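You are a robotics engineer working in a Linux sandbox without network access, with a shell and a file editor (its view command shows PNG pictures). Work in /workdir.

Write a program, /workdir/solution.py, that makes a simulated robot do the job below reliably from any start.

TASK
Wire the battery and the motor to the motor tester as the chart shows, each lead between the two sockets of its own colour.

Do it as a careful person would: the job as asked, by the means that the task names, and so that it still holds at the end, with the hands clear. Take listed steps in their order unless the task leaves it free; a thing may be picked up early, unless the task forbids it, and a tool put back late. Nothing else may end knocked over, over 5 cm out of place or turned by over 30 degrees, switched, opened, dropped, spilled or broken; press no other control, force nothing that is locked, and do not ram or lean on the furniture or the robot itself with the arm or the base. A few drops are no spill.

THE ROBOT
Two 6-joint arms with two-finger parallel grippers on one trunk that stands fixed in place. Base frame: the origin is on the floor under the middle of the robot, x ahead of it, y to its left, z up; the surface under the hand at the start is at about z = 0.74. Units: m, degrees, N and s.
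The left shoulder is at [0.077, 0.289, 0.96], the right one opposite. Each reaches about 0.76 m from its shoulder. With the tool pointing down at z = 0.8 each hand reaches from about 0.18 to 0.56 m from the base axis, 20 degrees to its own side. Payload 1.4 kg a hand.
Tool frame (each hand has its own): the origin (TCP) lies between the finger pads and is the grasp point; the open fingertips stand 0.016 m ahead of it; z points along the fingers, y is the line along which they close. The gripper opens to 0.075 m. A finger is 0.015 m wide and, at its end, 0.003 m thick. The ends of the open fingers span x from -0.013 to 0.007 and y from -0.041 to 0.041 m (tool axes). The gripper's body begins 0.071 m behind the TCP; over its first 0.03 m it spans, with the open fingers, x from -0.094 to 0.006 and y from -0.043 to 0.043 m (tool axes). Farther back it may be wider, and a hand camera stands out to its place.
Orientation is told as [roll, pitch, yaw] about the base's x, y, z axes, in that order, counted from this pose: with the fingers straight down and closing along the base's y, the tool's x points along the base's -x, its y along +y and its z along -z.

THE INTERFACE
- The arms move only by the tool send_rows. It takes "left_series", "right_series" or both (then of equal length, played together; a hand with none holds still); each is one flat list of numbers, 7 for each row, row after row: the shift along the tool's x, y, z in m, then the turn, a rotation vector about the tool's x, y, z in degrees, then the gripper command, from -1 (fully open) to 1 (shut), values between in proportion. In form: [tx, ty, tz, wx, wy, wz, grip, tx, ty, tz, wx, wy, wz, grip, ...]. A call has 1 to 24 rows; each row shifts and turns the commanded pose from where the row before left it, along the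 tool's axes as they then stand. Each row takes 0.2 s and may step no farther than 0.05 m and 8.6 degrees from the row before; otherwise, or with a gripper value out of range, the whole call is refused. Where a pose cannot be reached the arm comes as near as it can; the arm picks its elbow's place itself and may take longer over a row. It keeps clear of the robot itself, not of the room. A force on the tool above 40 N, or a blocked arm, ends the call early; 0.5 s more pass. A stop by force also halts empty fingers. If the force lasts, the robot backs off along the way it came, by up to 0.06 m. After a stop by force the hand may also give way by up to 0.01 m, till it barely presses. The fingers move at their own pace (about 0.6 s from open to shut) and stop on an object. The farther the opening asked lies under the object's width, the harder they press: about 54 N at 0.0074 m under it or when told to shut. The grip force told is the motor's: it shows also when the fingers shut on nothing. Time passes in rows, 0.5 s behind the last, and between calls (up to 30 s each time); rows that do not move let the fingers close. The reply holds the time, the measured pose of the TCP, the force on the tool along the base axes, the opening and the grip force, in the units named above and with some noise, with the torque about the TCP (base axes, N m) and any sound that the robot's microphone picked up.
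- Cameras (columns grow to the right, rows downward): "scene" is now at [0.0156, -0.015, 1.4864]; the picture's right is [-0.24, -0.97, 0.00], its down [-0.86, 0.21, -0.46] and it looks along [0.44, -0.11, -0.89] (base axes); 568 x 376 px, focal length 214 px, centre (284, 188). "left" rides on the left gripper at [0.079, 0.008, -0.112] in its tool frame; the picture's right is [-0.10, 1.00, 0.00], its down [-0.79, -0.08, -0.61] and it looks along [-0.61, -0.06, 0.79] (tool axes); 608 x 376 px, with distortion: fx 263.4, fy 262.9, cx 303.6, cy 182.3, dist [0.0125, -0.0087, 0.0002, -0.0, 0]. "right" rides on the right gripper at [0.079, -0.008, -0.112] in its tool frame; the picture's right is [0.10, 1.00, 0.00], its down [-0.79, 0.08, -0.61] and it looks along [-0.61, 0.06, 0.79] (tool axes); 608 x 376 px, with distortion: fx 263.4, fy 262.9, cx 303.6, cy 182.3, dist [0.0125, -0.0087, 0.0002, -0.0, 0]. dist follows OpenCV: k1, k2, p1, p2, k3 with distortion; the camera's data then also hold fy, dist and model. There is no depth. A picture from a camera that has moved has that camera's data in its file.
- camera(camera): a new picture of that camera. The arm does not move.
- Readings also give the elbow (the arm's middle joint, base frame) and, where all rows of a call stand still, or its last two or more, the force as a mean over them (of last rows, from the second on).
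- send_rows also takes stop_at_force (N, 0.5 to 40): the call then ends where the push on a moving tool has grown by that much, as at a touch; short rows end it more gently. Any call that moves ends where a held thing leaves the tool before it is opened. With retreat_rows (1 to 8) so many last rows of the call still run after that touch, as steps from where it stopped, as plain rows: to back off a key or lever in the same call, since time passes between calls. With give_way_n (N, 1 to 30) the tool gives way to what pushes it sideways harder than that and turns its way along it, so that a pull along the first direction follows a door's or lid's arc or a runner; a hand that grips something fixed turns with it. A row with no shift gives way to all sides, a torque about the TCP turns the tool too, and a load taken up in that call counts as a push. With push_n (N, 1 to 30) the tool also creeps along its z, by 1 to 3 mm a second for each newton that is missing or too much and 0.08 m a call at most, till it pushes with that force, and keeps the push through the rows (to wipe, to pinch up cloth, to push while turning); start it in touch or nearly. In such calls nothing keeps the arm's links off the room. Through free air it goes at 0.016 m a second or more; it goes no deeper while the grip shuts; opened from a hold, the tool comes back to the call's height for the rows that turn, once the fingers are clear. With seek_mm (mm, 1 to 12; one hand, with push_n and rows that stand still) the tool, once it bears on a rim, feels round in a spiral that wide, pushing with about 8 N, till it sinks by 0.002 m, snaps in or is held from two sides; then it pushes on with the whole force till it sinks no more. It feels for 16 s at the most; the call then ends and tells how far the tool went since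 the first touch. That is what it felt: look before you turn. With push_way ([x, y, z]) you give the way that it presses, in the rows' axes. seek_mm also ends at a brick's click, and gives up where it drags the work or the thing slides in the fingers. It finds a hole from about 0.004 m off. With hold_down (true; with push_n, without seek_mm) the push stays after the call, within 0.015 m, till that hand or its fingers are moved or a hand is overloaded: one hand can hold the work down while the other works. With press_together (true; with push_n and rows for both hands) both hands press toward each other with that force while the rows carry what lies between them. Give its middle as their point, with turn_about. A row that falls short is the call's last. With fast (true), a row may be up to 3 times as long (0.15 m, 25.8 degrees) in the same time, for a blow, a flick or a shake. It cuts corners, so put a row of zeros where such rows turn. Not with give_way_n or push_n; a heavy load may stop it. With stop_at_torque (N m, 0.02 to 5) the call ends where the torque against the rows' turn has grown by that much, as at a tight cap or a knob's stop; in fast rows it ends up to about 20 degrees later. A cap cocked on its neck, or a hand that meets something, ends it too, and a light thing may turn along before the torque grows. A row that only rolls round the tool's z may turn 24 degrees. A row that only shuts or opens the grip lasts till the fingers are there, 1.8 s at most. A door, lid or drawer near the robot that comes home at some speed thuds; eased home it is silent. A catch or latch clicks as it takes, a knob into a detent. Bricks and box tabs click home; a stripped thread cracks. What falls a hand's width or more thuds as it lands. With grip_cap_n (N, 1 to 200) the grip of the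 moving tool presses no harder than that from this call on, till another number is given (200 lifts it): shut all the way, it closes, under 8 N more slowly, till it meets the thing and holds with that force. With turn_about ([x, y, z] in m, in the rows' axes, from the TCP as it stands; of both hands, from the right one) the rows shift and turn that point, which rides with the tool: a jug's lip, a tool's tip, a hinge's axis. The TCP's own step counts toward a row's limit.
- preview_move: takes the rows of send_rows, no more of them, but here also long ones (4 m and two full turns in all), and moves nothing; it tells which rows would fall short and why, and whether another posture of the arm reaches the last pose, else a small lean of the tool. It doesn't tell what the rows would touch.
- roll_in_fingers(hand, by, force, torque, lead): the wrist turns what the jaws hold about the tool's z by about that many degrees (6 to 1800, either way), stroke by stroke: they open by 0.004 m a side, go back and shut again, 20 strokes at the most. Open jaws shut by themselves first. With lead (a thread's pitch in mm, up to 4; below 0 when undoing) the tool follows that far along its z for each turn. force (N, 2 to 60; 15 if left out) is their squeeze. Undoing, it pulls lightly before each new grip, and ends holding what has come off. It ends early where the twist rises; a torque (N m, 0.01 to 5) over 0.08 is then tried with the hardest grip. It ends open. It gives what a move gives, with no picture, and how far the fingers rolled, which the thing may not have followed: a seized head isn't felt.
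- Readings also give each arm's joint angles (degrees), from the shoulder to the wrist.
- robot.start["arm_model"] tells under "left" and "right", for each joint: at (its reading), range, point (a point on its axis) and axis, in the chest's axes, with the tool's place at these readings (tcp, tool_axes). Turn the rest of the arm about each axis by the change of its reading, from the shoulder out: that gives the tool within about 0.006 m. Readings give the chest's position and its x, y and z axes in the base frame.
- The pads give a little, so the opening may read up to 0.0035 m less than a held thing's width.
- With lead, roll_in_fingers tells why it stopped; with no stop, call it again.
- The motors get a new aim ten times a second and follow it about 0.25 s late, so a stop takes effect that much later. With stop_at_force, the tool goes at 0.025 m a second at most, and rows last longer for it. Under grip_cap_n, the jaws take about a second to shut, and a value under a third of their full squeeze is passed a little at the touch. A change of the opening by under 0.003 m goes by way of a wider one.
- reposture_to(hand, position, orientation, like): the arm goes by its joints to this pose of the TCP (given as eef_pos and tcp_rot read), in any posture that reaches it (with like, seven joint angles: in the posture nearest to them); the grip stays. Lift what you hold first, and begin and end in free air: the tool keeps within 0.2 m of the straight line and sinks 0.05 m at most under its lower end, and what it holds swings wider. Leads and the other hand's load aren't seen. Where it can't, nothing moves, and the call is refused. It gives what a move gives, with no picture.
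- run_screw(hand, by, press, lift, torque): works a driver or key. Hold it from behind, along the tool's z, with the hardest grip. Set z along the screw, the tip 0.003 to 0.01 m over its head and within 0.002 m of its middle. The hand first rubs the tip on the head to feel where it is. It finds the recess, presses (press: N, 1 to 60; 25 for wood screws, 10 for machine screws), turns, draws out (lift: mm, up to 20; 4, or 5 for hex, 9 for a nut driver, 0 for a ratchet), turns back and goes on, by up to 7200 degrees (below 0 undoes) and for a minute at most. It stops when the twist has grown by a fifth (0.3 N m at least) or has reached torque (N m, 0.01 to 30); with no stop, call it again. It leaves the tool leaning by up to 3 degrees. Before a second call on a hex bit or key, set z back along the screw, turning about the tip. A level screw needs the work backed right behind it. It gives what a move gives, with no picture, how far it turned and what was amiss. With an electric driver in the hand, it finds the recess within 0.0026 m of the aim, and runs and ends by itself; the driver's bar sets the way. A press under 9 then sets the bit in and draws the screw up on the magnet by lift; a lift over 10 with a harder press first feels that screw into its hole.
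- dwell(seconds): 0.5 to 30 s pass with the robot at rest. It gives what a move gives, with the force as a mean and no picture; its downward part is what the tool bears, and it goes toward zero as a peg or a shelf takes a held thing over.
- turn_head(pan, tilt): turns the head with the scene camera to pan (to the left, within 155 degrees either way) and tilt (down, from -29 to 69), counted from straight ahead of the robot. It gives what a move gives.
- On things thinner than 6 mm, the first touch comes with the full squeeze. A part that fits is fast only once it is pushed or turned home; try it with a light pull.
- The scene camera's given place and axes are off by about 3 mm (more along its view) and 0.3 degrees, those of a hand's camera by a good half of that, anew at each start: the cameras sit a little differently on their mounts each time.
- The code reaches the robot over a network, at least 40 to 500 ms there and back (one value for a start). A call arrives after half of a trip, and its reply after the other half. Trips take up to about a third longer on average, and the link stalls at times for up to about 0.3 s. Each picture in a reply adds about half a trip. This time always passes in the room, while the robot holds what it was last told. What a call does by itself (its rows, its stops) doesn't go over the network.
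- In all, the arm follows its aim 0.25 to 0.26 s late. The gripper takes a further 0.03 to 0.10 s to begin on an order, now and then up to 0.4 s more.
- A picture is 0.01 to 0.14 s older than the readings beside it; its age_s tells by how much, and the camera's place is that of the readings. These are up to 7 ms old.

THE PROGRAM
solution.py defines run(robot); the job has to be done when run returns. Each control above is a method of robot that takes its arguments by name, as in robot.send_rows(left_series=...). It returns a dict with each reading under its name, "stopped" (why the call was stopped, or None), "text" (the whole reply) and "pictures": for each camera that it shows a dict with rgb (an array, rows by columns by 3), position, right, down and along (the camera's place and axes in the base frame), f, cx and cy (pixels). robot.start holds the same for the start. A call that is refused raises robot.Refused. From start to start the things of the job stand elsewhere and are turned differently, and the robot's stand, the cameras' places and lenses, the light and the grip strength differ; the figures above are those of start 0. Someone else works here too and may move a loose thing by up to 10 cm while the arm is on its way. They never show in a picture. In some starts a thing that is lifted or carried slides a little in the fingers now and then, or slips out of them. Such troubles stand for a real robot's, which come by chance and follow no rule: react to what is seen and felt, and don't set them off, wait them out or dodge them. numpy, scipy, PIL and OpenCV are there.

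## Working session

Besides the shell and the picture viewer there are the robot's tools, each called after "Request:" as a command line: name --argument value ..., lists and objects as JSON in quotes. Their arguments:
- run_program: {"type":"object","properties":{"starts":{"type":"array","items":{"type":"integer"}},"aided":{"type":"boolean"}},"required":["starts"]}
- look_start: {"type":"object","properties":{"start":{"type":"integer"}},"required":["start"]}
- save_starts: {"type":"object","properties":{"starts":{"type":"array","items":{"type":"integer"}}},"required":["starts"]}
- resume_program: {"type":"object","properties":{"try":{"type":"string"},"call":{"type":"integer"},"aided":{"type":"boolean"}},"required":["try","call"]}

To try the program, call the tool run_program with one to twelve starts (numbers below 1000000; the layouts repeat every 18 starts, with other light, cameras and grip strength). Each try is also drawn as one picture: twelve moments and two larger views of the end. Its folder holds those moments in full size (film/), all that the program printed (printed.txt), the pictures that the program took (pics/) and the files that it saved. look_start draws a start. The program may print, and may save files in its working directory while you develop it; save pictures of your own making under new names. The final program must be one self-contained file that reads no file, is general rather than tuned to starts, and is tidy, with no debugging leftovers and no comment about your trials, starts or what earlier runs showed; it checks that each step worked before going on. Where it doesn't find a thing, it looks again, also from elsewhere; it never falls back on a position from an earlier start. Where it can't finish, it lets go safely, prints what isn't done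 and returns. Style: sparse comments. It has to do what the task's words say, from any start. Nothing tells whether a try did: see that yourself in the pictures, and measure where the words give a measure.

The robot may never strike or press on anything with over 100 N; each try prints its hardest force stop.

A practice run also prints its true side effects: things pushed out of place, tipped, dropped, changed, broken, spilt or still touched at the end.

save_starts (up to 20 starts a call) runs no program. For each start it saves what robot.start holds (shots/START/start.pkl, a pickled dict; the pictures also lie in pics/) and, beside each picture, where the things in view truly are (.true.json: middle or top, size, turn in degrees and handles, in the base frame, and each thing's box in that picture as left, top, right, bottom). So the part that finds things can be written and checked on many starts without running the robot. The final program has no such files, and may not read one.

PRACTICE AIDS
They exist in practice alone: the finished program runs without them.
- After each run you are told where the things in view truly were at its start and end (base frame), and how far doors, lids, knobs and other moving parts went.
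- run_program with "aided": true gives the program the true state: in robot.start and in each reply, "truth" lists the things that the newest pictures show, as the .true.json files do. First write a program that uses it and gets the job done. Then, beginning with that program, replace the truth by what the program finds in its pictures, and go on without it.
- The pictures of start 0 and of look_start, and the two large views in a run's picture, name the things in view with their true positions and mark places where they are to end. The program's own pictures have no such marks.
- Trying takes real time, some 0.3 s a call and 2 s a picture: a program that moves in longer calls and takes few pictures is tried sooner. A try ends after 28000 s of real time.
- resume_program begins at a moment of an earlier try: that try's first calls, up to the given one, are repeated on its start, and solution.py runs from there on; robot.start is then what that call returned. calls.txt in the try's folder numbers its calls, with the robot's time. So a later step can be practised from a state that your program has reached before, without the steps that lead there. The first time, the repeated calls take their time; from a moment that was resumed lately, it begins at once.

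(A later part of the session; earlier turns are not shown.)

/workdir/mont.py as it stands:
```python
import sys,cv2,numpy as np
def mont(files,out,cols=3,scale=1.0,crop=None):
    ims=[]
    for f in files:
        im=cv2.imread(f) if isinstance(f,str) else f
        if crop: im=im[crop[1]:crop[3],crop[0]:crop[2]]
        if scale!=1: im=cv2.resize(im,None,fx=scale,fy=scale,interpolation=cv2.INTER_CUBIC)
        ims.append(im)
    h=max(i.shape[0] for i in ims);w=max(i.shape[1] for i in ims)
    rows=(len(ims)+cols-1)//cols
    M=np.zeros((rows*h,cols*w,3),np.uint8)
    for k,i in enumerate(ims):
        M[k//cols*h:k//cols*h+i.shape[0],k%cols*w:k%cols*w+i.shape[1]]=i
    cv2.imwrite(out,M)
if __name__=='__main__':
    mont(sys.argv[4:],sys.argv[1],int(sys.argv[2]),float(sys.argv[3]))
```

View /workdir/v/a.png

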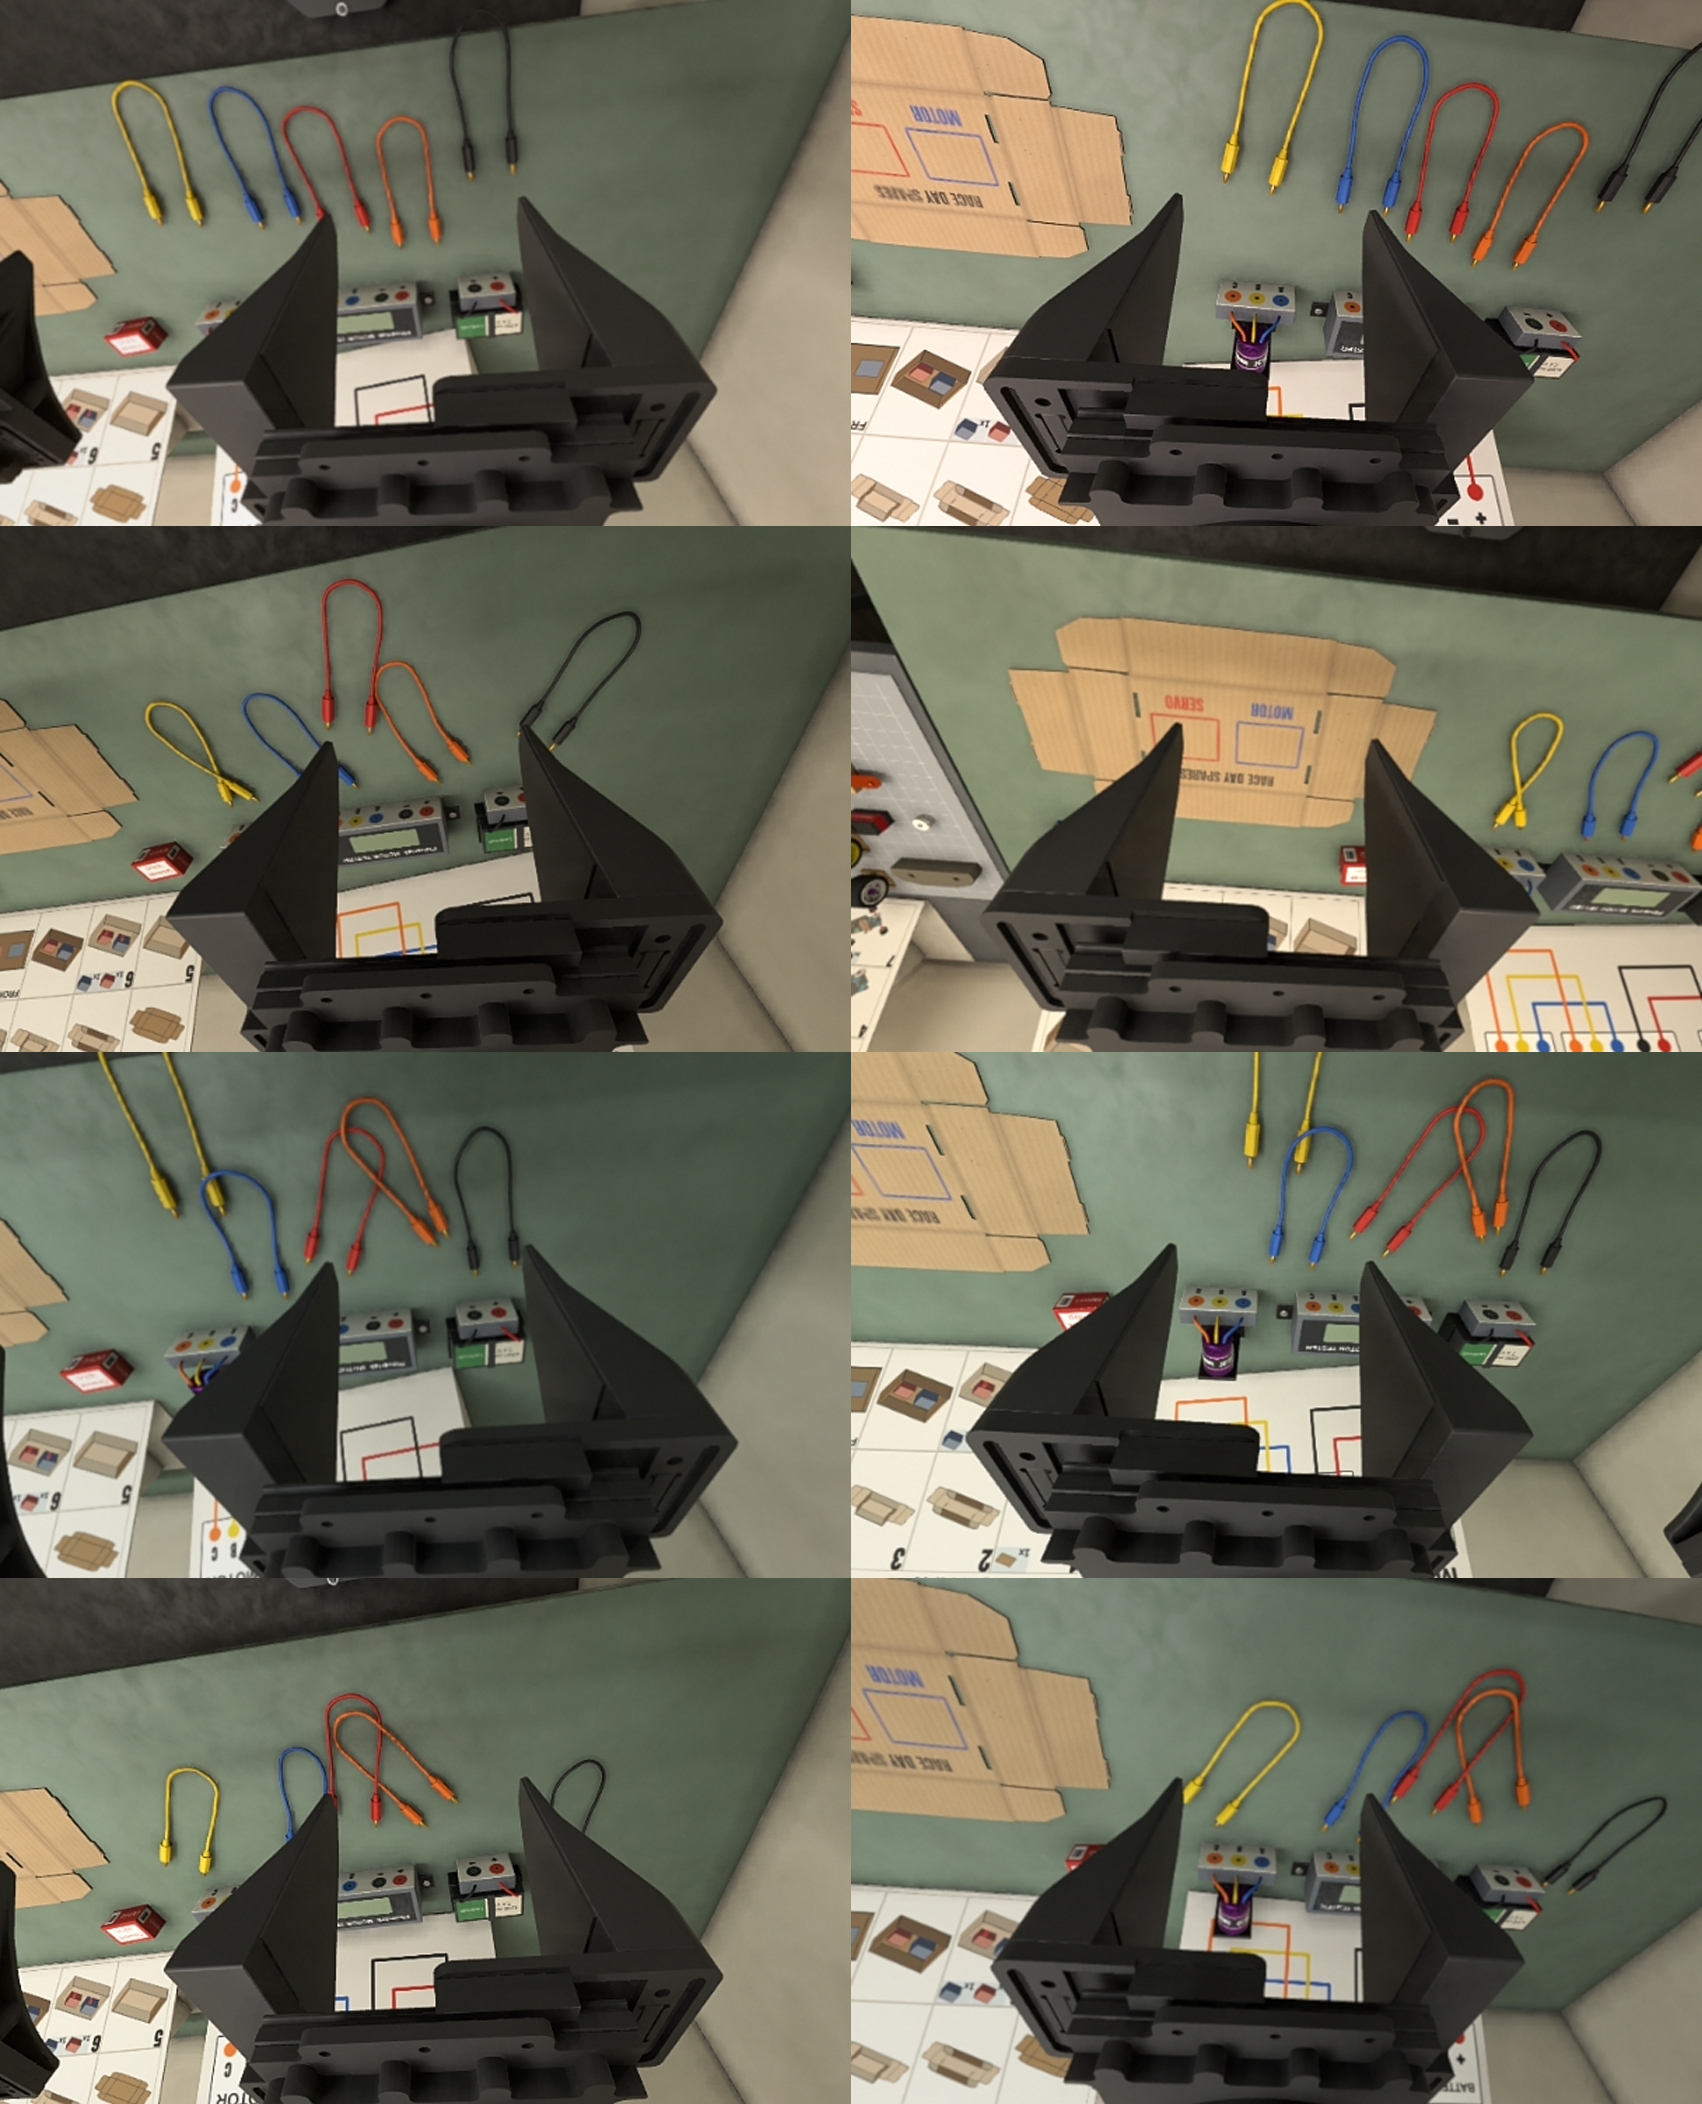

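```bash
cd /workdir; cat > lib0.py <<'E'
import numpy as np, cv2, pickle, json
from scipy.spatial.transform import Rotation as Rot
R0=np.diag([-1.,1.,-1.])
def rpy(r,p,y): return Rot.from_euler('xyz',[r,p,y],degrees=True).as_matrix()@R0
def to_rpy(R): return Rot.from_matrix(R@R0).as_euler('xyz',degrees=True)
def ray(pic,uv):
    uv=np.asarray(uv,float).reshape(-1,2)
    K=np.array([[pic['f'],0,pic['cx']],[0,pic.get('fy',pic['f']),pic['cy']],[0,0,1]])
    n=cv2.undistortPoints(uv[:,None],K,np.array(pic.get('dist',np.zeros(5)),float))[:,0]
    A=np.array([pic['right'],pic['down'],pic['along']]).T
    return np.c_[n,np.ones(len(n))]@A.T
def onplane(pic,uv,z):
    d=ray(pic,uv);p=np.array(pic['position'])
    return p+d*((z-p[2])/d[:,2])[:,None]
def proj(pic,P):
    A=np.array([pic['right'],pic['down'],pic['along']]).T
    q=(np.asarray(P,float).reshape(-1,3)-pic['position'])@A
    K=np.array([[pic['f'],0,pic['cx']],[0,pic.get('fy',pic['f']),pic['cy']],[0,0,1]])
    return cv2.projectPoints(q,np.zeros(3),np.zeros(3),K,np.array(pic.get('dist',np.zeros(5)),float))[0][:,0]
E
python3 - <<'E'
from lib0 import *
s=pickle.load(open('shots/0/start.pkl','rb'))
P=s['pictures']
print(onplane(P['scene'],[[262,167],[216,178],[302,159]],0.755))
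print(onplane(P['right'],[[278,182]],0.755))
print(proj(P['right'],[[0.36, -0.242, 0.746],[0.412, 0.064, 0.746]]))
for i in range(18):
    s=pickle.load(open(f'shots/{i}/start.pkl','rb'))
    print(i,s['left_eef_pos'],s['right_eef_pos'],s['head pan, tilt'],[ (round(p['f']),p['rgb'].shape[:2]) for p in s['pictures'].values()], s['chest position'], s['arm_model']['left']['point'][0], s['pictures']['scene']['position'])
E
```

```text
[[ 0.49456632 -0.03993702  0.755     ]
 [ 0.4869499   0.14538206  0.755     ]
 [ 0.49400937 -0.20751496  0.755     ]]
[[ 0.52052656 -0.22415346  0.755     ]]
[[269.44765662  74.91727896]
 [482.91806948 134.28356734]]
0 [0.3214, 0.0908, 0.9737] [0.3389, -0.2033, 0.9732] [-13.7, 62.8] [(214, (376, 568)), (263, (376, 608)), (263, (376, 608))] [-0.0002, -0.0001, 0.96] [0.06, 0.3, -0.0409] [ 0.0156 -0.015   1.4864]
1 [0.2877, 0.1722, 1.0311] [0.3182, -0.1056, 0.9733] [12.9, 62.2] [(275, (376, 568)), (263, (376, 608)), (263, (376, 608))] [-0.0001, 0.0, 0.96] [0.06, 0.3, -0.0409] [0.0165 0.0144 1.4871]
2 [0.2734, 0.0205, 0.9734] [0.2775, -0.1852, 1.0292] [-5.4, 64.0] [(281, (376, 568)), (263, (376, 608)), (263, (376, 608))] [0.0001, -0.0001, 0.9599] [0.06, 0.3, -0.0409] [ 0.0156 -0.0059  1.4851]
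3 [0.3118, 0.1242, 0.973] [0.3137, -0.1139, 0.9738] [-6.2, 66.1] [(215, (376, 568)), (263, (376, 608)), (263, (376, 608))] [0.0, 0.0, 0.9599] [0.06, 0.3, -0.0409] [ 0.0129 -0.0065  1.4828]
4 [0.2951, 0.1556, 1.002] [0.2683, -0.0495, 1.0071] [11.6, 62.6] [(221, (376, 568)), (263, (376, 608)), (263, (376, 608))] [-0.0001, -0.0001, 0.9598] [0.06, 0.3, -0.0409] [0.0163 0.0127 1.4866]
5 [0.2935, 0.266, 1.0015] [0.2727, -0.0184, 0.9738] [27.3, 68.0] [(222, (376, 568)), (263, (376, 608)), (263, (376, 608))] [0.0, 0.0, 0.96] [0.06, 0.3, -0.0409] [0.0045 0.0261 1.4809]
6 [0.2954, 0.1555, 1.0173] [0.282, -0.4278, 0.9705] [29.4, 55.1] [(227, (376, 568)), (263, (376, 608)), (263, (376, 608))] [-0.0001, 0.0001, 0.96] [0.06, 0.3, -0.0409] [0.0167 0.0353 1.4955]
7 [0.2677, 0.0598, 1.0092] [0.2874, -0.1699, 1.0034] [-7.1, 63.9] [(253, (376, 568)), (263, (376, 608)), (263, (376, 608))] [-0.0002, 0.0, 0.96] [0.06, 0.3, -0.0409] [ 0.0155 -0.0077  1.4851]
8 [0.3131, 0.2422, 0.996] [0.2626, -0.0735, 1.0194] [3.9, 62.3] [(294, (376, 568)), (263, (376, 608)), (263, (376, 608))] [-0.0001, -0.0001, 0.96] [0.06, 0.3, -0.0409] [0.0178 0.0043 1.487 ]
9 [0.2809, 0.1832, 1.0125] [0.3174, -0.1082, 0.9733] [5.4, 59.0] [(257, (376, 568)), (263, (376, 608)), (263, (376, 608))] [0.0, 0.0, 0.96] [0.06, 0.3, -0.0409] [0.0214 0.0063 1.4907]
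10 [0.2731, 0.0115, 0.9736] [0.297, -0.2601, 0.9731] [-22.7, 67.8] [(223, (376, 568)), (263, (376, 608)), (263, (376, 608))] [-0.0001, -0.0001, 0.96] [0.06, 0.3, -0.0409] [ 0.0067 -0.0221  1.4811]
11 [0.3211, 0.2335, 1.005] [0.3011, -0.392, 0.9713] [23.2, 65.0] [(291, (376, 568)), (263, (376, 608)), (263, (376, 608))] [-0.0001, -0.0001, 0.96] [0.06, 0.3, -0.0409] [0.011  0.0245 1.481 ]
12 [0.2662, 0.0622, 0.9734] [0.3084, -0.2476, 0.9732] [-6.4, 63.2] [(226, (376, 568)), (263, (376, 608)), (263, (376, 608))] [0.0002, 0.0, 0.9599] [0.06, 0.3, -0.0409] [ 0.0165 -0.007   1.486 ]
13 [0.2735, 0.0223, 0.9735] [0.319, -0.2323, 0.9735] [-8.1, 63.3] [(248, (376, 568)), (263, (376, 608)), (263, (376, 608))] [0.0, 0.0001, 0.96] [0.06, 0.3, -0.0409] [ 0.0161 -0.0088  1.4858]
14 [0.2738, 0.0176, 0.9734] [0.3238, -0.2258, 0.9735] [-20.8, 63.3] [(212, (376, 568)), (263, (376, 608)), (263, (376, 608))] [0.0001, 0.0, 0.96] [0.06, 0.3, -0.0409] [ 0.0128 -0.0223  1.4858]
15 [0.3353, 0.2651, 1.014] [0.2673, -0.0542, 0.9734] [25.9, 62.1] [(229, (376, 568)), (263, (376, 608)), (263, (376, 608))] [-0.0002, 0.0, 0.96] [0.06, 0.3, -0.0409] [0.0117 0.0281 1.4872]
16 [0.2968, 0.1497, 0.9735] [0.3094, -0.1258, 0.9952] [-10.7, 63.9] [(267, (376, 568)), (263, (376, 608)), (263, (376, 608))] [-0.0001, -0.0001, 0.96] [0.06, 0.3, -0.0409] [ 0.015  -0.0115  1.4852]
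17 [0.3429, 0.195, 0.9733] [0.2704, -0.0451, 0.9735] [0.3, 63.2] [(252, (376, 568)), (263, (376, 608)), (263, (376, 608))] [0.0, -0.0001, 0.9599] [0.06, 0.3, -0.0409] [1.6900e-02 4.0000e-04 1.4859e+00]
```

```bash
cd /workdir; cat > base_dev.py <<'E'
import numpy as np, cv2, pickle, json
from scipy.spatial.transform import Rotation as Rot
R0=np.diag([-1.,1.,-1.])
def rpy(r,p,y): return Rot.from_euler('xyz',[r,p,y],degrees=True).as_matrix()@R0
LOG=[]
class Arm:
    def __init__(s,robot,side):
        s.r=robot;s.side=side;s.grip=-1
        s.p=np.array(robot.start[side+'_eef_pos']);s.R=rpy(*robot.start[side+'_tcp_rot'])
    def rows(s,p,R,step=0.04,turn=7,hold=0):
        p=np.array(p,float)
        rv=Rot.from_matrix(s.R.T@R).as_rotvec(degrees=True)
        n=int(max(1,np.ceil(np.linalg.norm(p-s.p)/step),np.ceil(np.linalg.norm(rv)/turn)))
        out=[];Rc=s.R
        for i in range(n):
            out+=list(Rc.T@(p-s.p)/n)+list(rv/n)+[s.grip]
            Rc=Rc@Rot.from_rotvec(rv/n,degrees=True).as_matrix()
        out+=[0,0,0,0,0,0,s.grip]*hold
        s.p=p;s.R=R
        return [float(v) for v in out]
    def go(s,p,R=None,step=0.04,turn=7,hold=0,**kw):
        R=s.R if R is None else R
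        rows=s.rows(p,R,step,turn,hold)
        for i in range(0,len(rows),168):
            rep=s.r.send_rows(**{s.side+'_series':rows[i:i+168]},**kw)
        s.last=rep
        print(s.side,'cmd',np.round(s.p,4),np.round(Rot.from_matrix(s.R@R0).as_euler('xyz',degrees=True),1),'got',rep[s.side+'_eef_pos'],rep[s.side+'_tcp_rot'],'F',rep[s.side+'_force'],'w',rep[s.side+'_grip_width'],rep[s.side+'_gripper_force'],rep['stopped'],'t',rep['time_s'],list(rep.get('pictures',{})))
        return rep
    def shot(s,cam=None):
        rep=s.r.camera(camera=cam or s.side)
        LOG.append(rep)
        return rep
def save():
    pickle.dump(LOG,open('log.pkl','wb'))
E
cat base_dev.py > solution.py; cat >> solution.py <<'E'
def run(robot):
    L=Arm(robot,'left');A=Arm(robot,'right')
    rep=L.go([0.28,0.33,0.97],rpy(0,0,0));print(rep['text'])
    A.go([0.28,-0.35,0.97],rpy(0,0,0))
    rep=A.shot('scene');print(rep['text']);print(rep.keys())
    for y in (-0.21,-0.04):
        A.go([0.36,y,0.86],rpy(0,0,0));A.shot()
        A.go([0.44,y,0.80],rpy(0,0,0));A.shot()
        A.go([0.44,y,0.80],rpy(0,-25,0));A.shot()
        A.go([0.46,y,0.785],rpy(0,-25,0));A.shot()
        A.go([0.40,y,0.86],rpy(0,0,0))
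    A.go([0.28,-0.3,0.95],rpy(0,0,0))
    L.go([0.36,0.14,0.86],rpy(0,0,0));L.shot()
    L.go([0.44,0.14,0.80],rpy(0,0,0));L.shot()
    L.go([0.44,0.14,0.80],rpy(0,-25,0));L.shot()
    L.grip=1
    L.go([0.44,0.14,0.80],rpy(0,-25,0),hold=4);L.shot()
    L.go([0.36,0.14,0.90],rpy(0,0,0));L.shot()
    save()
E
```

```text
(no output)
```

Request:
run_program --starts '[0]' --aided true

```text
start 0: the program ran to its end; ended at 45 s after 32 calls; force stops 0; side effects: none; picture: runs/003_start0/film.png
truly, at the start (base frame, m): black lead middle [0.349, 0.218, 0.743]; black plug middle [0.438, 0.244, 0.746], turned -89.0 degrees; black plug middle [0.439, 0.196, 0.746], turned -89.0 degrees; orange lead middle [0.321, 0.086, 0.743]; orange plug middle [0.412, 0.064, 0.746], turned -118.0 degrees; orange plug middle [0.389, 0.022, 0.746], turned -118.0 degrees; red lead middle [0.356, -0.057, 0.743]; red plug middle [0.444, -0.027, 0.746], turned -86.0 degrees; red plug middle [0.447, -0.074, 0.746], turned -86.0 degrees; blue lead middle [0.301, -0.125, 0.743]; blue plug middle [0.393, -0.114, 0.746], turned -98.0 degrees; blue plug middle [0.386, -0.162, 0.746], turned -98.0 degrees; yellow lead middle [0.295, -0.308, 0.743]; yellow plug middle [0.36, -0.242, 0.746], turned -59.0 degrees; yellow plug middle [0.385, -0.284, 0.746], turned -59.0 degrees; brown card tray left inner wall middle [0.363, -0.386, 0.741], turned to 0.0 degrees (shut 90.0, open 0.0)
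truly, at the end (base frame, m): black lead middle [0.349, 0.218, 0.743]; black plug middle [0.438, 0.244, 0.746], turned -89.0 degrees; black plug middle [0.439, 0.196, 0.746], turned -89.0 degrees; orange lead middle [0.321, 0.086, 0.743]; orange plug middle [0.412, 0.064, 0.746], turned -118.0 degrees; orange plug middle [0.389, 0.022, 0.746], turned -118.0 degrees; red lead middle [0.356, -0.057, 0.743]; red plug middle [0.444, -0.027, 0.746], turned -86.0 degrees; red plug middle [0.447, -0.074, 0.746], turned -86.0 degrees; blue lead middle [0.301, -0.125, 0.743]; blue plug middle [0.393, -0.114, 0.746], turned -98.0 degrees; blue plug middle [0.386, -0.162, 0.746], turned -98.0 degrees; yellow lead middle [0.295, -0.308, 0.743]; yellow plug middle [0.36, -0.242, 0.746], turned -59.0 degrees; yellow plug middle [0.385, -0.284, 0.746], turned -59.0 degrees; brown card tray left inner wall middle [0.363, -0.386, 0.741], turned to 0.0 degrees (shut 90.0, open 0.0)
truly, parts that move: brown card tray left inner wall turns from 90 (shut) to 0 (open) degrees: 0 at the start, 0 to 0 on the way, 0 at the end
-0.0001, 0.96]
chest axes: [[1.0, 0.0, 0.0], [0.0, 1.0, 0.0], [0.0, 0.0, 1.0]]
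head pan, tilt: [-13.7, 62.8]
right cmd [ 0.28 -0.35  0.97] [0. 0. 0.] got [0.2774, -0.35, 0.9724] [-0.3, 0.4, -0.2] F [-1.0, -0.7, -0.4] w 0.0748 0.0 None t 4.0 []
taken
dict_keys(['stopped', 'text', 'taken', 'truth', 'pictures'])
right cmd [ 0.36 -0.21  0.86] [0. 0. 0.] got [0.3592, -0.2091, 0.8623] [0.3, 0.1, 0.3] F [-2.4, -0.6, 0.4] w 0.0748 0.1 None t 6.8 []
right cmd [ 0.44 -0.21  0.8 ] [0. 0. 0.] got [0.4401, -0.2088, 0.8024] [0.4, -0.4, -0.2] F [-2.6, -0.5, 1.0] w 0.0748 0.2 None t 9.2 []
right cmd [ 0.44 -0.21  0.8 ] [  0. -25.   0.] got [0.4387, -0.2098, 0.7991] [0.0, -24.3, 0.1] F [2.3, 1.5, -1.5] w 0.0748 0.1 None t 12.0 []
right cmd [ 0.46  -0.21   0.785] [  0. -25.   0.] got [0.4581, -0.2093, 0.7863] [0.0, -24.9, -0.1] F [0.2, 0.4, 0.6] w 0.0748 0.0 None t 14.2 []
right cmd [ 0.4  -0.21  0.86] [0. 0. 0.] got [0.3993, -0.2103, 0.8609] [-0.1, -0.1, 0.1] F [-2.2, -1.6, 0.0] w 0.0748 0.1 None t 16.7 []
right cmd [ 0.36 -0.04  0.86] [0. 0. 0.] got [0.3597, -0.038, 0.8601] [0.4, 0.0, 0.4] F [-3.1, -2.4, 0.6] w 0.0748 0.2 None t 18.6 []
right cmd [ 0.44 -0.04  0.8 ] [0. 0. 0.] got [0.4406, -0.0385, 0.8016] [0.5, -0.4, -0.2] F [-2.4, -1.8, 1.1] w 0.0748 0.1 None t 21.2 []
right cmd [ 0.44 -0.04  0.8 ] [  0. -25.   0.] got [0.4383, -0.0412, 0.7985] [-0.1, -24.5, 0.1] F [2.5, 1.5, -0.9] w 0.0748 0.0 None t 23.8 []
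right cmd [ 0.46  -0.04   0.785] [  0. -25.   0.] got [0.459, -0.042, 0.7858] [0.0, -25.2, -0.3] F [-2.3, -1.1, 0.7] w 0.0748 0.0 None t 25.7 []
right cmd [ 0.4  -0.04  0.86] [0. 0. 0.] got [0.3994, -0.0388, 0.8605] [0.1, -0.2, 0.4] F [-0.7, 0.1, -0.8] w 0.0748 0.1 None t 28.4 []
right cmd [ 0.28 -0.3   0.95] [0. 0. 0.] got [0.2826, -0.3012, 0.9503] [-0.3, -0.1, -0.2] F [1.8, 0.0, 0.1] w 0.0748 0.0 None t 31.1 []
left cmd [0.36 0.14 0.86] [0. 0. 0.] got [0.3616, 0.14, 0.8581] [-0.4, 0.1, -0.4] F [-1.1, 0.3, -0.1] w 0.0749 0.0 None t 33.4 []
left cmd [0.44 0.14 0.8 ] [0. 0. 0.] got [0.4401, 0.1387, 0.7979] [-0.3, -0.2, 0.3] F [-3.1, 0.8, 0.2] w 0.0749 0.2 None t 35.7 []
left cmd [0.44 0.14 0.8 ] [  0. -25.   0.] got [0.4389, 0.1398, 0.7986] [0.1, -24.6, -0.1] F [2.5, -1.0, -0.1] w 0.0749 0.2 None t 38.4 []
left cmd [0.44 0.14 0.8 ] [  0. -25.   0.] got [0.4395, 0.1399, 0.7993] [0.0, -24.8, -0.1] F [-0.9, 1.1, 0.2] w 0.0 41.5 None t 41.5 []
left cmd [0.36 0.14 0.9 ] [0. 0. 0.] got [0.3603, 0.14, 0.8987] [0.4, -0.1, -0.2] F [-0.1, 0.2, -1.1] w 0.0 41.6 None t 44.2 []
```

```bash
cd /workdir; ls -R runs/003_start0 | head -60; head -30 runs/003_start0/calls.txt; python3 - <<'E'
from mont import *
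import glob
f=sorted(glob.glob('runs/003_start0/pics/*.png'));print(f)
f=[x for x in f if '000_' not in x]
mont([cv2.rotate(cv2.imread(x),cv2.ROTATE_180) if 'scene' not in x else x for x in f[:12]],'v/a.png',3,1.0)
E
```

```text
runs/003_start0:
calls.txt
film
film.png
log.pkl
pics
printed.txt
solution.py

runs/003_start0/film:
00_0s.png
01_4s.png
02_4s.png
03_10s.png
04_17s.png
05_22s.png
06_22s.png
07_28s.png
08_34s.png
09_42s.png
10_42s.png
11_45s.png

runs/003_start0/pics:
000_left.json
000_left.png
000_right.json
000_right.png
000_scene.json
000_scene.png
003_scene.json
003_scene.png
005_right.json
005_right.png
007_right.json
007_right.png
010_right.json
010_right.png
012_right.json
012_right.png
016_right.json
016_right.png
018_right.json
018_right.png
021_right.json
021_right.png
023_right.json
023_right.png
028_left.json
028_left.png
031_left.json
031_left.png
033_left.json
033_left.png
036_left.json
036_left.png
038_left.json
038_left.png
1 2.2 s send_rows
2 4.0 s send_rows
3 4.5 s camera
4 6.8 s send_rows
5 7.3 s camera
6 9.2 s send_rows
7 9.8 s camera
8 12.0 s send_rows
9 12.5 s camera
10 14.2 s send_rows
11 14.7 s camera
12 16.7 s send_rows
13 18.6 s send_rows
14 19.2 s camera
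15 21.2 s send_rows
16 21.7 s camera
17 23.8 s send_rows
18 24.3 s camera
19 25.7 s send_rows
20 26.2 s camera
21 28.4 s send_rows
22 31.1 s send_rows
23 33.4 s send_rows
24 33.9 s camera
25 35.7 s send_rows
26 36.2 s camera
27 38.4 s send_rows
28 38.9 s camera
29 41.5 s send_rows
30 42.0 s camera
['runs/003_start0/pics/000_left.png', 'runs/003_start0/pics/000_right.png', 'runs/003_start0/pics/000_scene.png', 'runs/003_start0/pics/003_scene.png', 'runs/003_start0/pics/005_right.png', 'runs/003_start0/pics/007_right.png', 'runs/003_start0/pics/010_right.png', 'runs/003_start0/pics/012_right.png', 'runs/003_start0/pics/016_right.png', 'runs/003_start0/pics/018_right.png', 'runs/003_start0/pics/021_right.png', 'runs/003_start0/pics/023_right.png', 'runs/003_start0/pics/028_left.png', 'runs/003_start0/pics/031_left.png', 'runs/003_start0/pics/033_left.png', 'runs/003_start0/pics/036_left.png', 'runs/003_start0/pics/038_left.png']
```

View /workdir/v/a.png

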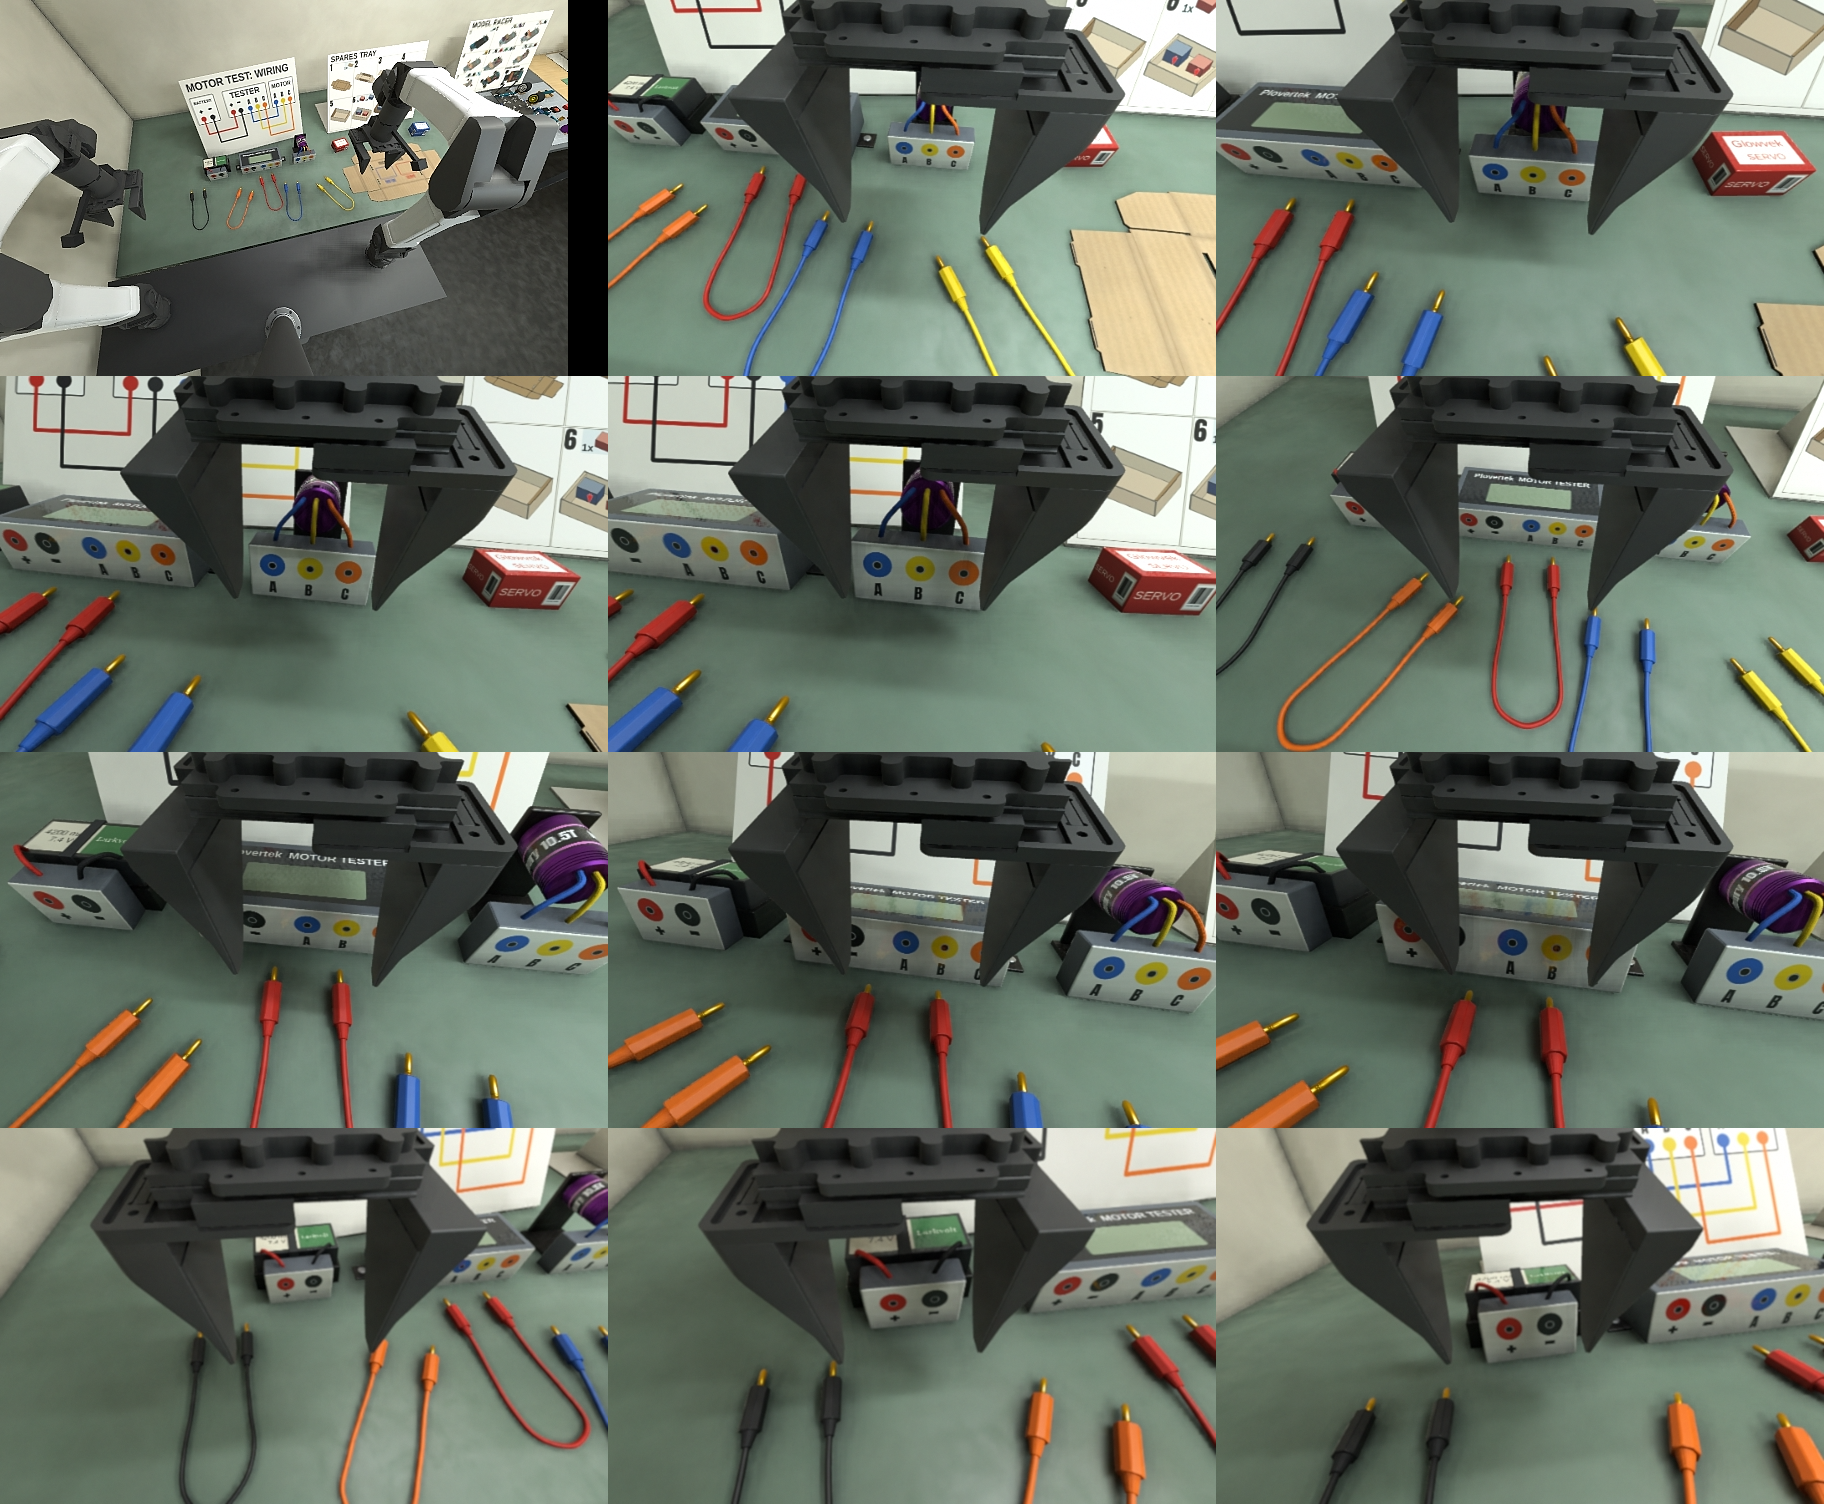

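```bash
cd /workdir; python3 - <<'E'
from mont import *
r=lambda n:cv2.rotate(cv2.imread(f'runs/003_start0/pics/{n}.png'),cv2.ROTATE_180)
mont([r('012_right')[130:260,220:400],r('023_right')[150:280,270:450],r('023_right')[230:360,200:380],r('018_right')[240:370,40:220],r('036_left')[130:260,230:410],r('033_left')[240:370,100:280]],'v/a.png',3,3.4)
E
```

```text
(no output)
```

View /workdir/v/a.png

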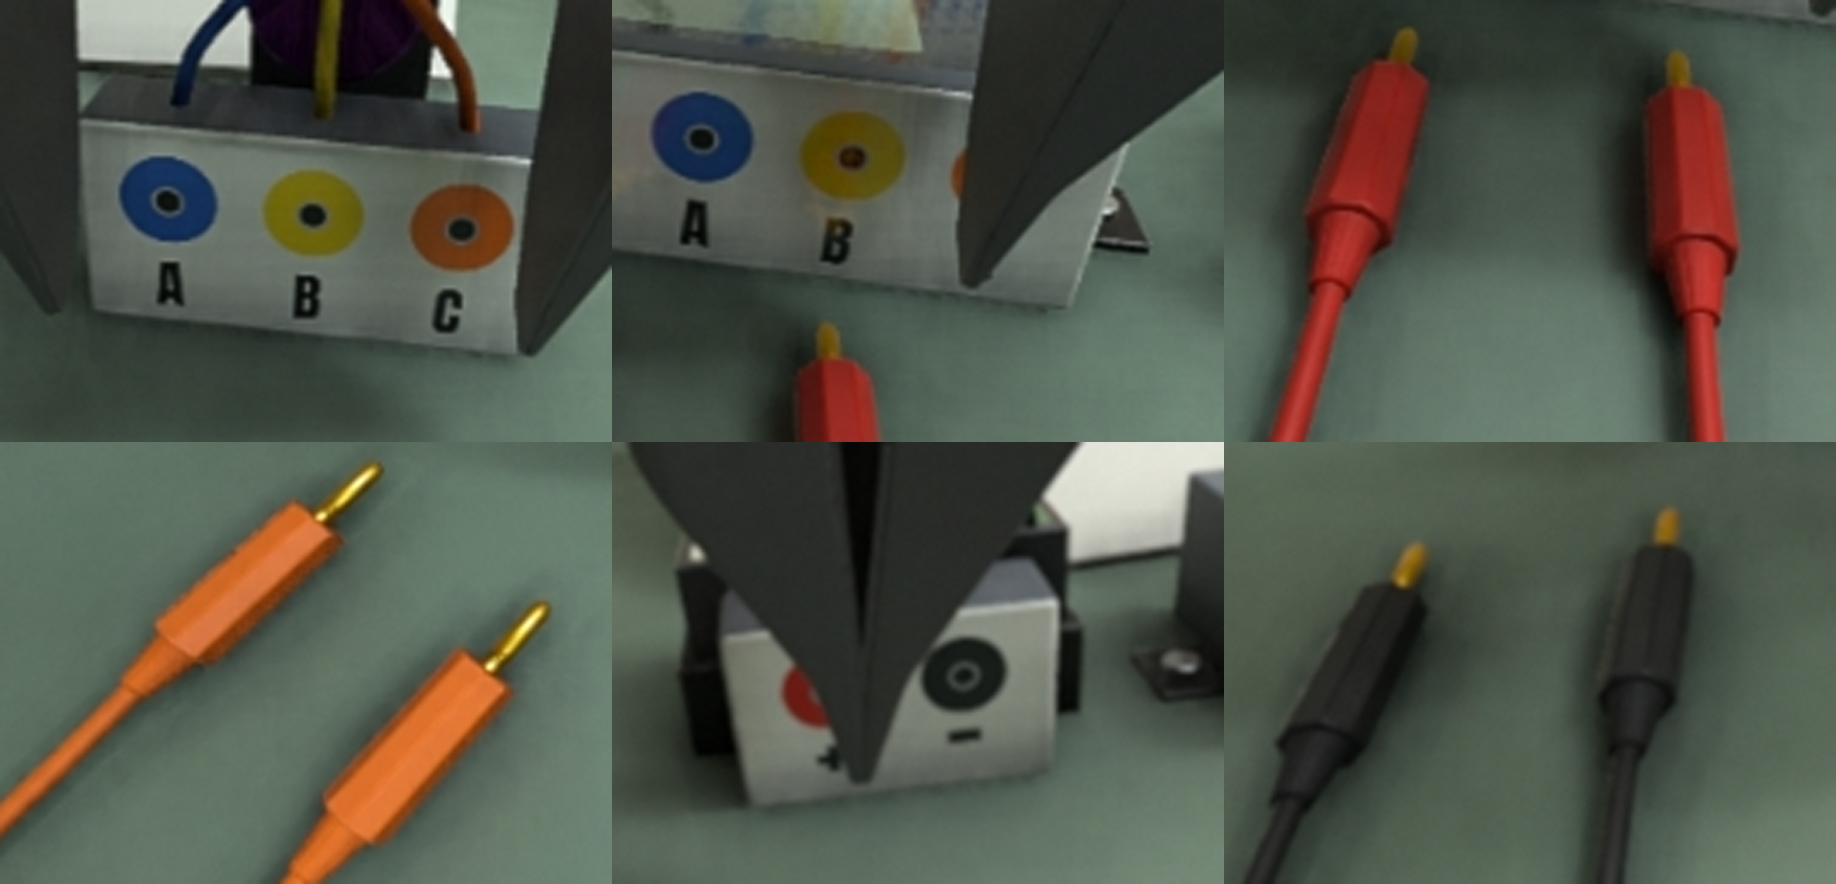

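View /workdir/runs/003_start0/film.png

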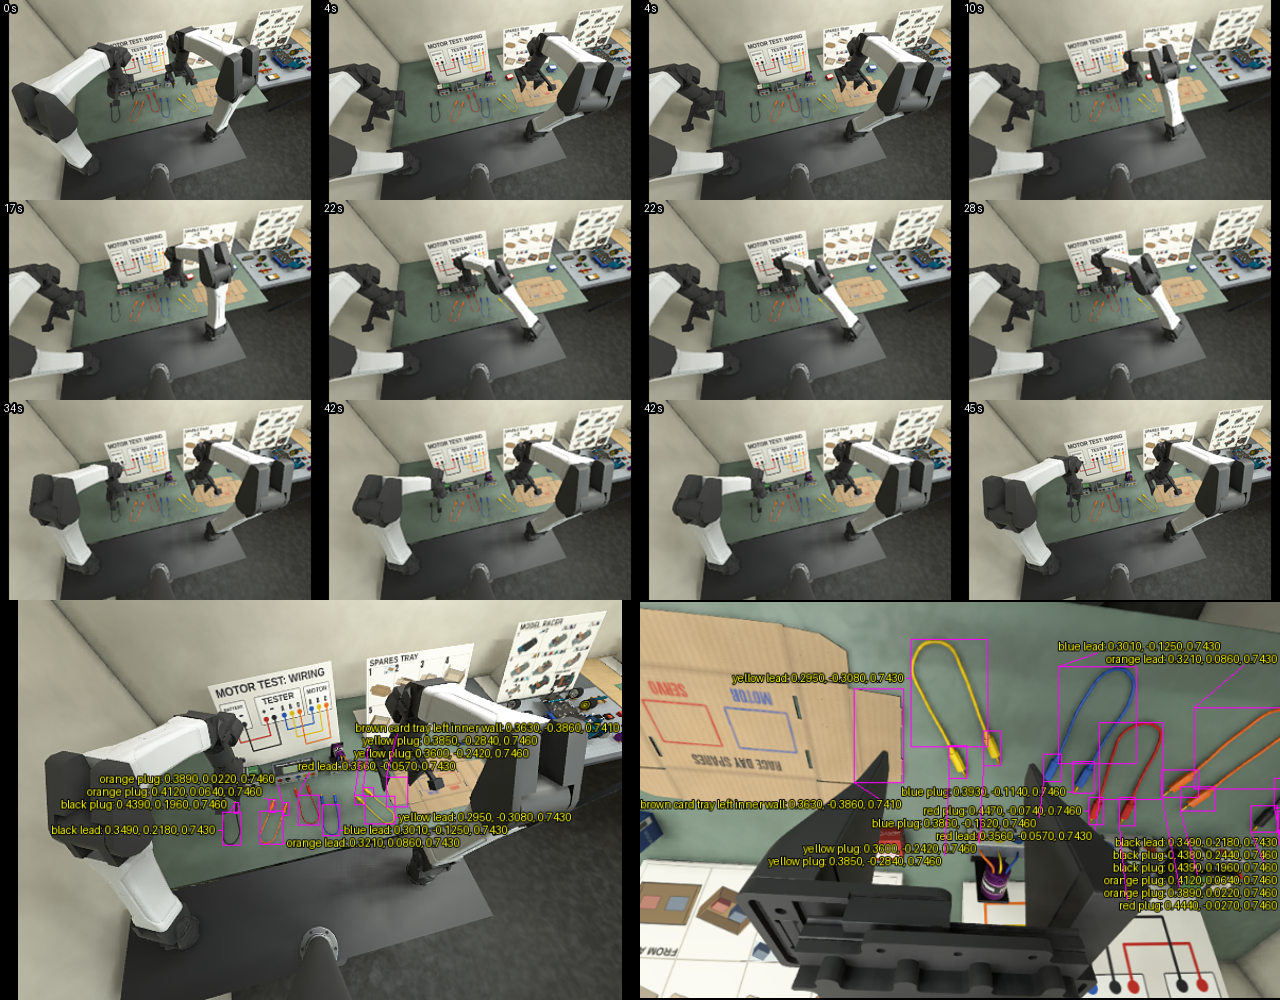

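```bash
cd /workdir; cat > truecam.py <<'E'
from lib0 import *
from scipy.optimize import least_squares
C=np.array([[a,b,c] for a in(-1,1) for b in(-1,1) for c in(-1,1)])*[0.021,0.006,0.006]
def corners(t):
    y=np.radians(t['yaw']+90);R=np.array([[np.cos(y),-np.sin(y),0],[np.sin(y),np.cos(y),0],[0,0,1]])
    return C@R.T+t['centre']
def moved(pic,x):
    Q=Rot.from_rotvec(x[:3]).as_matrix()
    q=dict(pic);q['position']=np.array(pic['position'])+x[3:]
    for k in('right','down','along'):q[k]=Q@pic[k]
    return q
def truecam(pic,things):
    T=[t for t in things if 'plug' in t['name'] and 'box' in t]
    if len(T)<3:return None
    def f(x):
        q=moved(pic,x);r=[]
        for t in T:
            u=proj(q,corners(t));r+=list(np.r_[u.min(0),u.max(0)]-t['box'])
        return np.array(r)
    s=least_squares(f,np.zeros(6),loss='soft_l1',x_scale=[.01]*3+[.003]*3)
    return s.x,np.sqrt(np.mean(s.fun**2)),len(T),s.fun
E
python3 - <<'E'
from truecam import *
np.set_printoptions(precision=1,suppress=True,linewidth=200)
L=pickle.load(open('runs/003_start0/log.pkl','rb'))
print(L[1]['taken'],L[1]['truth'] if len(str(L[1]['truth']))<600 else str(L[1]['truth'])[:600])
for r in L:
    for c,p in r['pictures'].items():
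        o=truecam(p,r['truth'])
        if o: print(c,p['position'].round(3).tolist(),np.degrees(o[0][:3]),o[0][3:]*1e3,round(o[1],2),o[2])
for i in range(18):
    s=pickle.load(open(f'shots/{i}/start.pkl','rb'))
    for c in('left','right'):
        o=truecam(s['pictures'][c],json.load(open(f'shots/{i}/pics/000_{c}.true.json'))['things'])
        if o: print(i,c,np.degrees(o[0][:3]),o[0][3:]*1e3,round(o[1],2),o[2])
E
```

```text
 [{'name': 'black lead', 'centre': [0.349, 0.218, 0.743], 'corners': [[0.305, 0.237, 0.742], [0.302, 0.207, 0.742], [0.411, 0.195, 0.746], [0.41, 0.243, 0.746]], 'top_z': 0.746}, {'name': 'black plug', 'centre': [0.438, 0.244, 0.746], 'size': [0.012, 0.012, 0.042], 'yaw': -89.0, 'tilt': 90, 'foot_top_z': [0.74, 0.752]}, {'name': 'black plug', 'centre': [0.439, 0.196, 0.746], 'size': [0.012, 0.012, 0.042], 'yaw': -89.0, 'tilt': 90, 'foot_top_z': [0.74, 0.752]}, {'name': 'orange lead', 'centre': [0.321, 0.086, 0.743], 'corners': [[0.275, 0.089, 0.742], [0.364, 0.035, 0.746], [0.387, 0.078, 0.746]
0 left [ 3.5  0.9 -0.4] [ 9.  -9.5  6.8] 2.64 10
0 right [-0.1  3.8  0.7] [14.2 -3.3  4.5] 2.16 10
1 left [ 4.  10.7 -0.1] [ 62.7 -13.7  36. ] 3.23 10
1 right [-2.5  7.2 -0.6] [36.6  4.9 26.5] 1.86 10
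2 left [ 1.6  0.2 -0.8] [-0.5 -3.   7.5] 2.53 10
2 right [ 3.4 -1.6 -1.7] [-4.2 -2.  -1.1] 1.25 10
3 left [-1.3 -1.6  0.3] [-9.9  9.4 -8.8] 1.71 10
3 right [-6.1  0.9 -3.8] [ 7.6 34.4 20.8] 1.72 10
4 left [ 0.9  1.7 -3.3] [11.4  4.5  7. ] 1.96 10
4 right [-3.7  1.6  1.3] [11.6  1.5  1.7] 1.71 9
5 left [ 0.4 14.  -2.4] [98.2  1.1 18.8] 1.77 10
5 right [-0.7  6.7  0.2] [47.4  0.5 14.9] 1.48 10
6 left [ 2.  -0.1 -3.3] [ 2.7 -2.9 -0.8] 1.79 9
6 right [-1.6 -0.9 -0.6] [-17.3   2.7  13.4] 3.97 7
7 left [4.5 1.3 1.3] [ 17.8 -14.1  10.7] 1.86 10
7 right [-0.   0.9 -2.2] [19.4 10.7 12.3] 1.66 10
8 left [ 2.   4.6 -3. ] [39.3  0.7  6.2] 2.01 10
8 right [-1.4  2.5 -2.5] [33.8 20.1  8.7] 1.78 10
9 left [ 4.2 -2.8 -0.8] [-33.8 -17.9   8. ] 2.98 7
9 right [ 0.7 -1.9  0.9] [-10.4   2.   11.4] 1.74 9
10 left [-1.9 -3.5 -1.3] [-3.3 -3.9 -3.9] 1.33 10
10 right [ 1.5 10.5 -4.9] [54.  -0.8 30.7] 2.06 10
11 left [ 1.9  9.4 -1.1] [50.8 -1.6 19.4] 1.77 10
11 right [-2.9  5.   3.5] [13.4 -2.9 56. ] 0.91 6
12 left [0.6 2.7 3. ] [ 13.5 -10.2   7.7] 2.8 10
12 right [-3.1  6.7 -0.3] [29.2  5.1 12. ] 1.21 10
13 left [5.  0.4 2.8] [  1.4 -14.    5. ] 1.62 9
13 right [-1.5 -0.3 -1.2] [18.1  6.5  1.8] 1.77 10
14 left [ 1.8 -1.1 -0.6] [-4.1  1.1  1.1] 1.83 10
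14 right [ 1.3 -1.8  0.7] [ 0.9 -2.5 -5.8] 1.87 10
15 left [ 2.4  6.7 -1. ] [28.8 -5.5 20.5] 2.08 10
15 right [-2.8  1.9 -3.2] [12.   8.6 15.5] 1.51 9
16 left [-5.  -1.4  4.4] [ 0.7 -4.3  0.6] 1.58 10
16 right [-0.4  7.9 -5.7] [52.5  3.4 15.1] 1.98 10
17 left [1.8 0.7 6.1] [  3.  -20.8   7.8] 1.88 10
17 right [-2.5 -2.2  1.3] [ -0.4  -8.9 -13.6] 4.6 10
```

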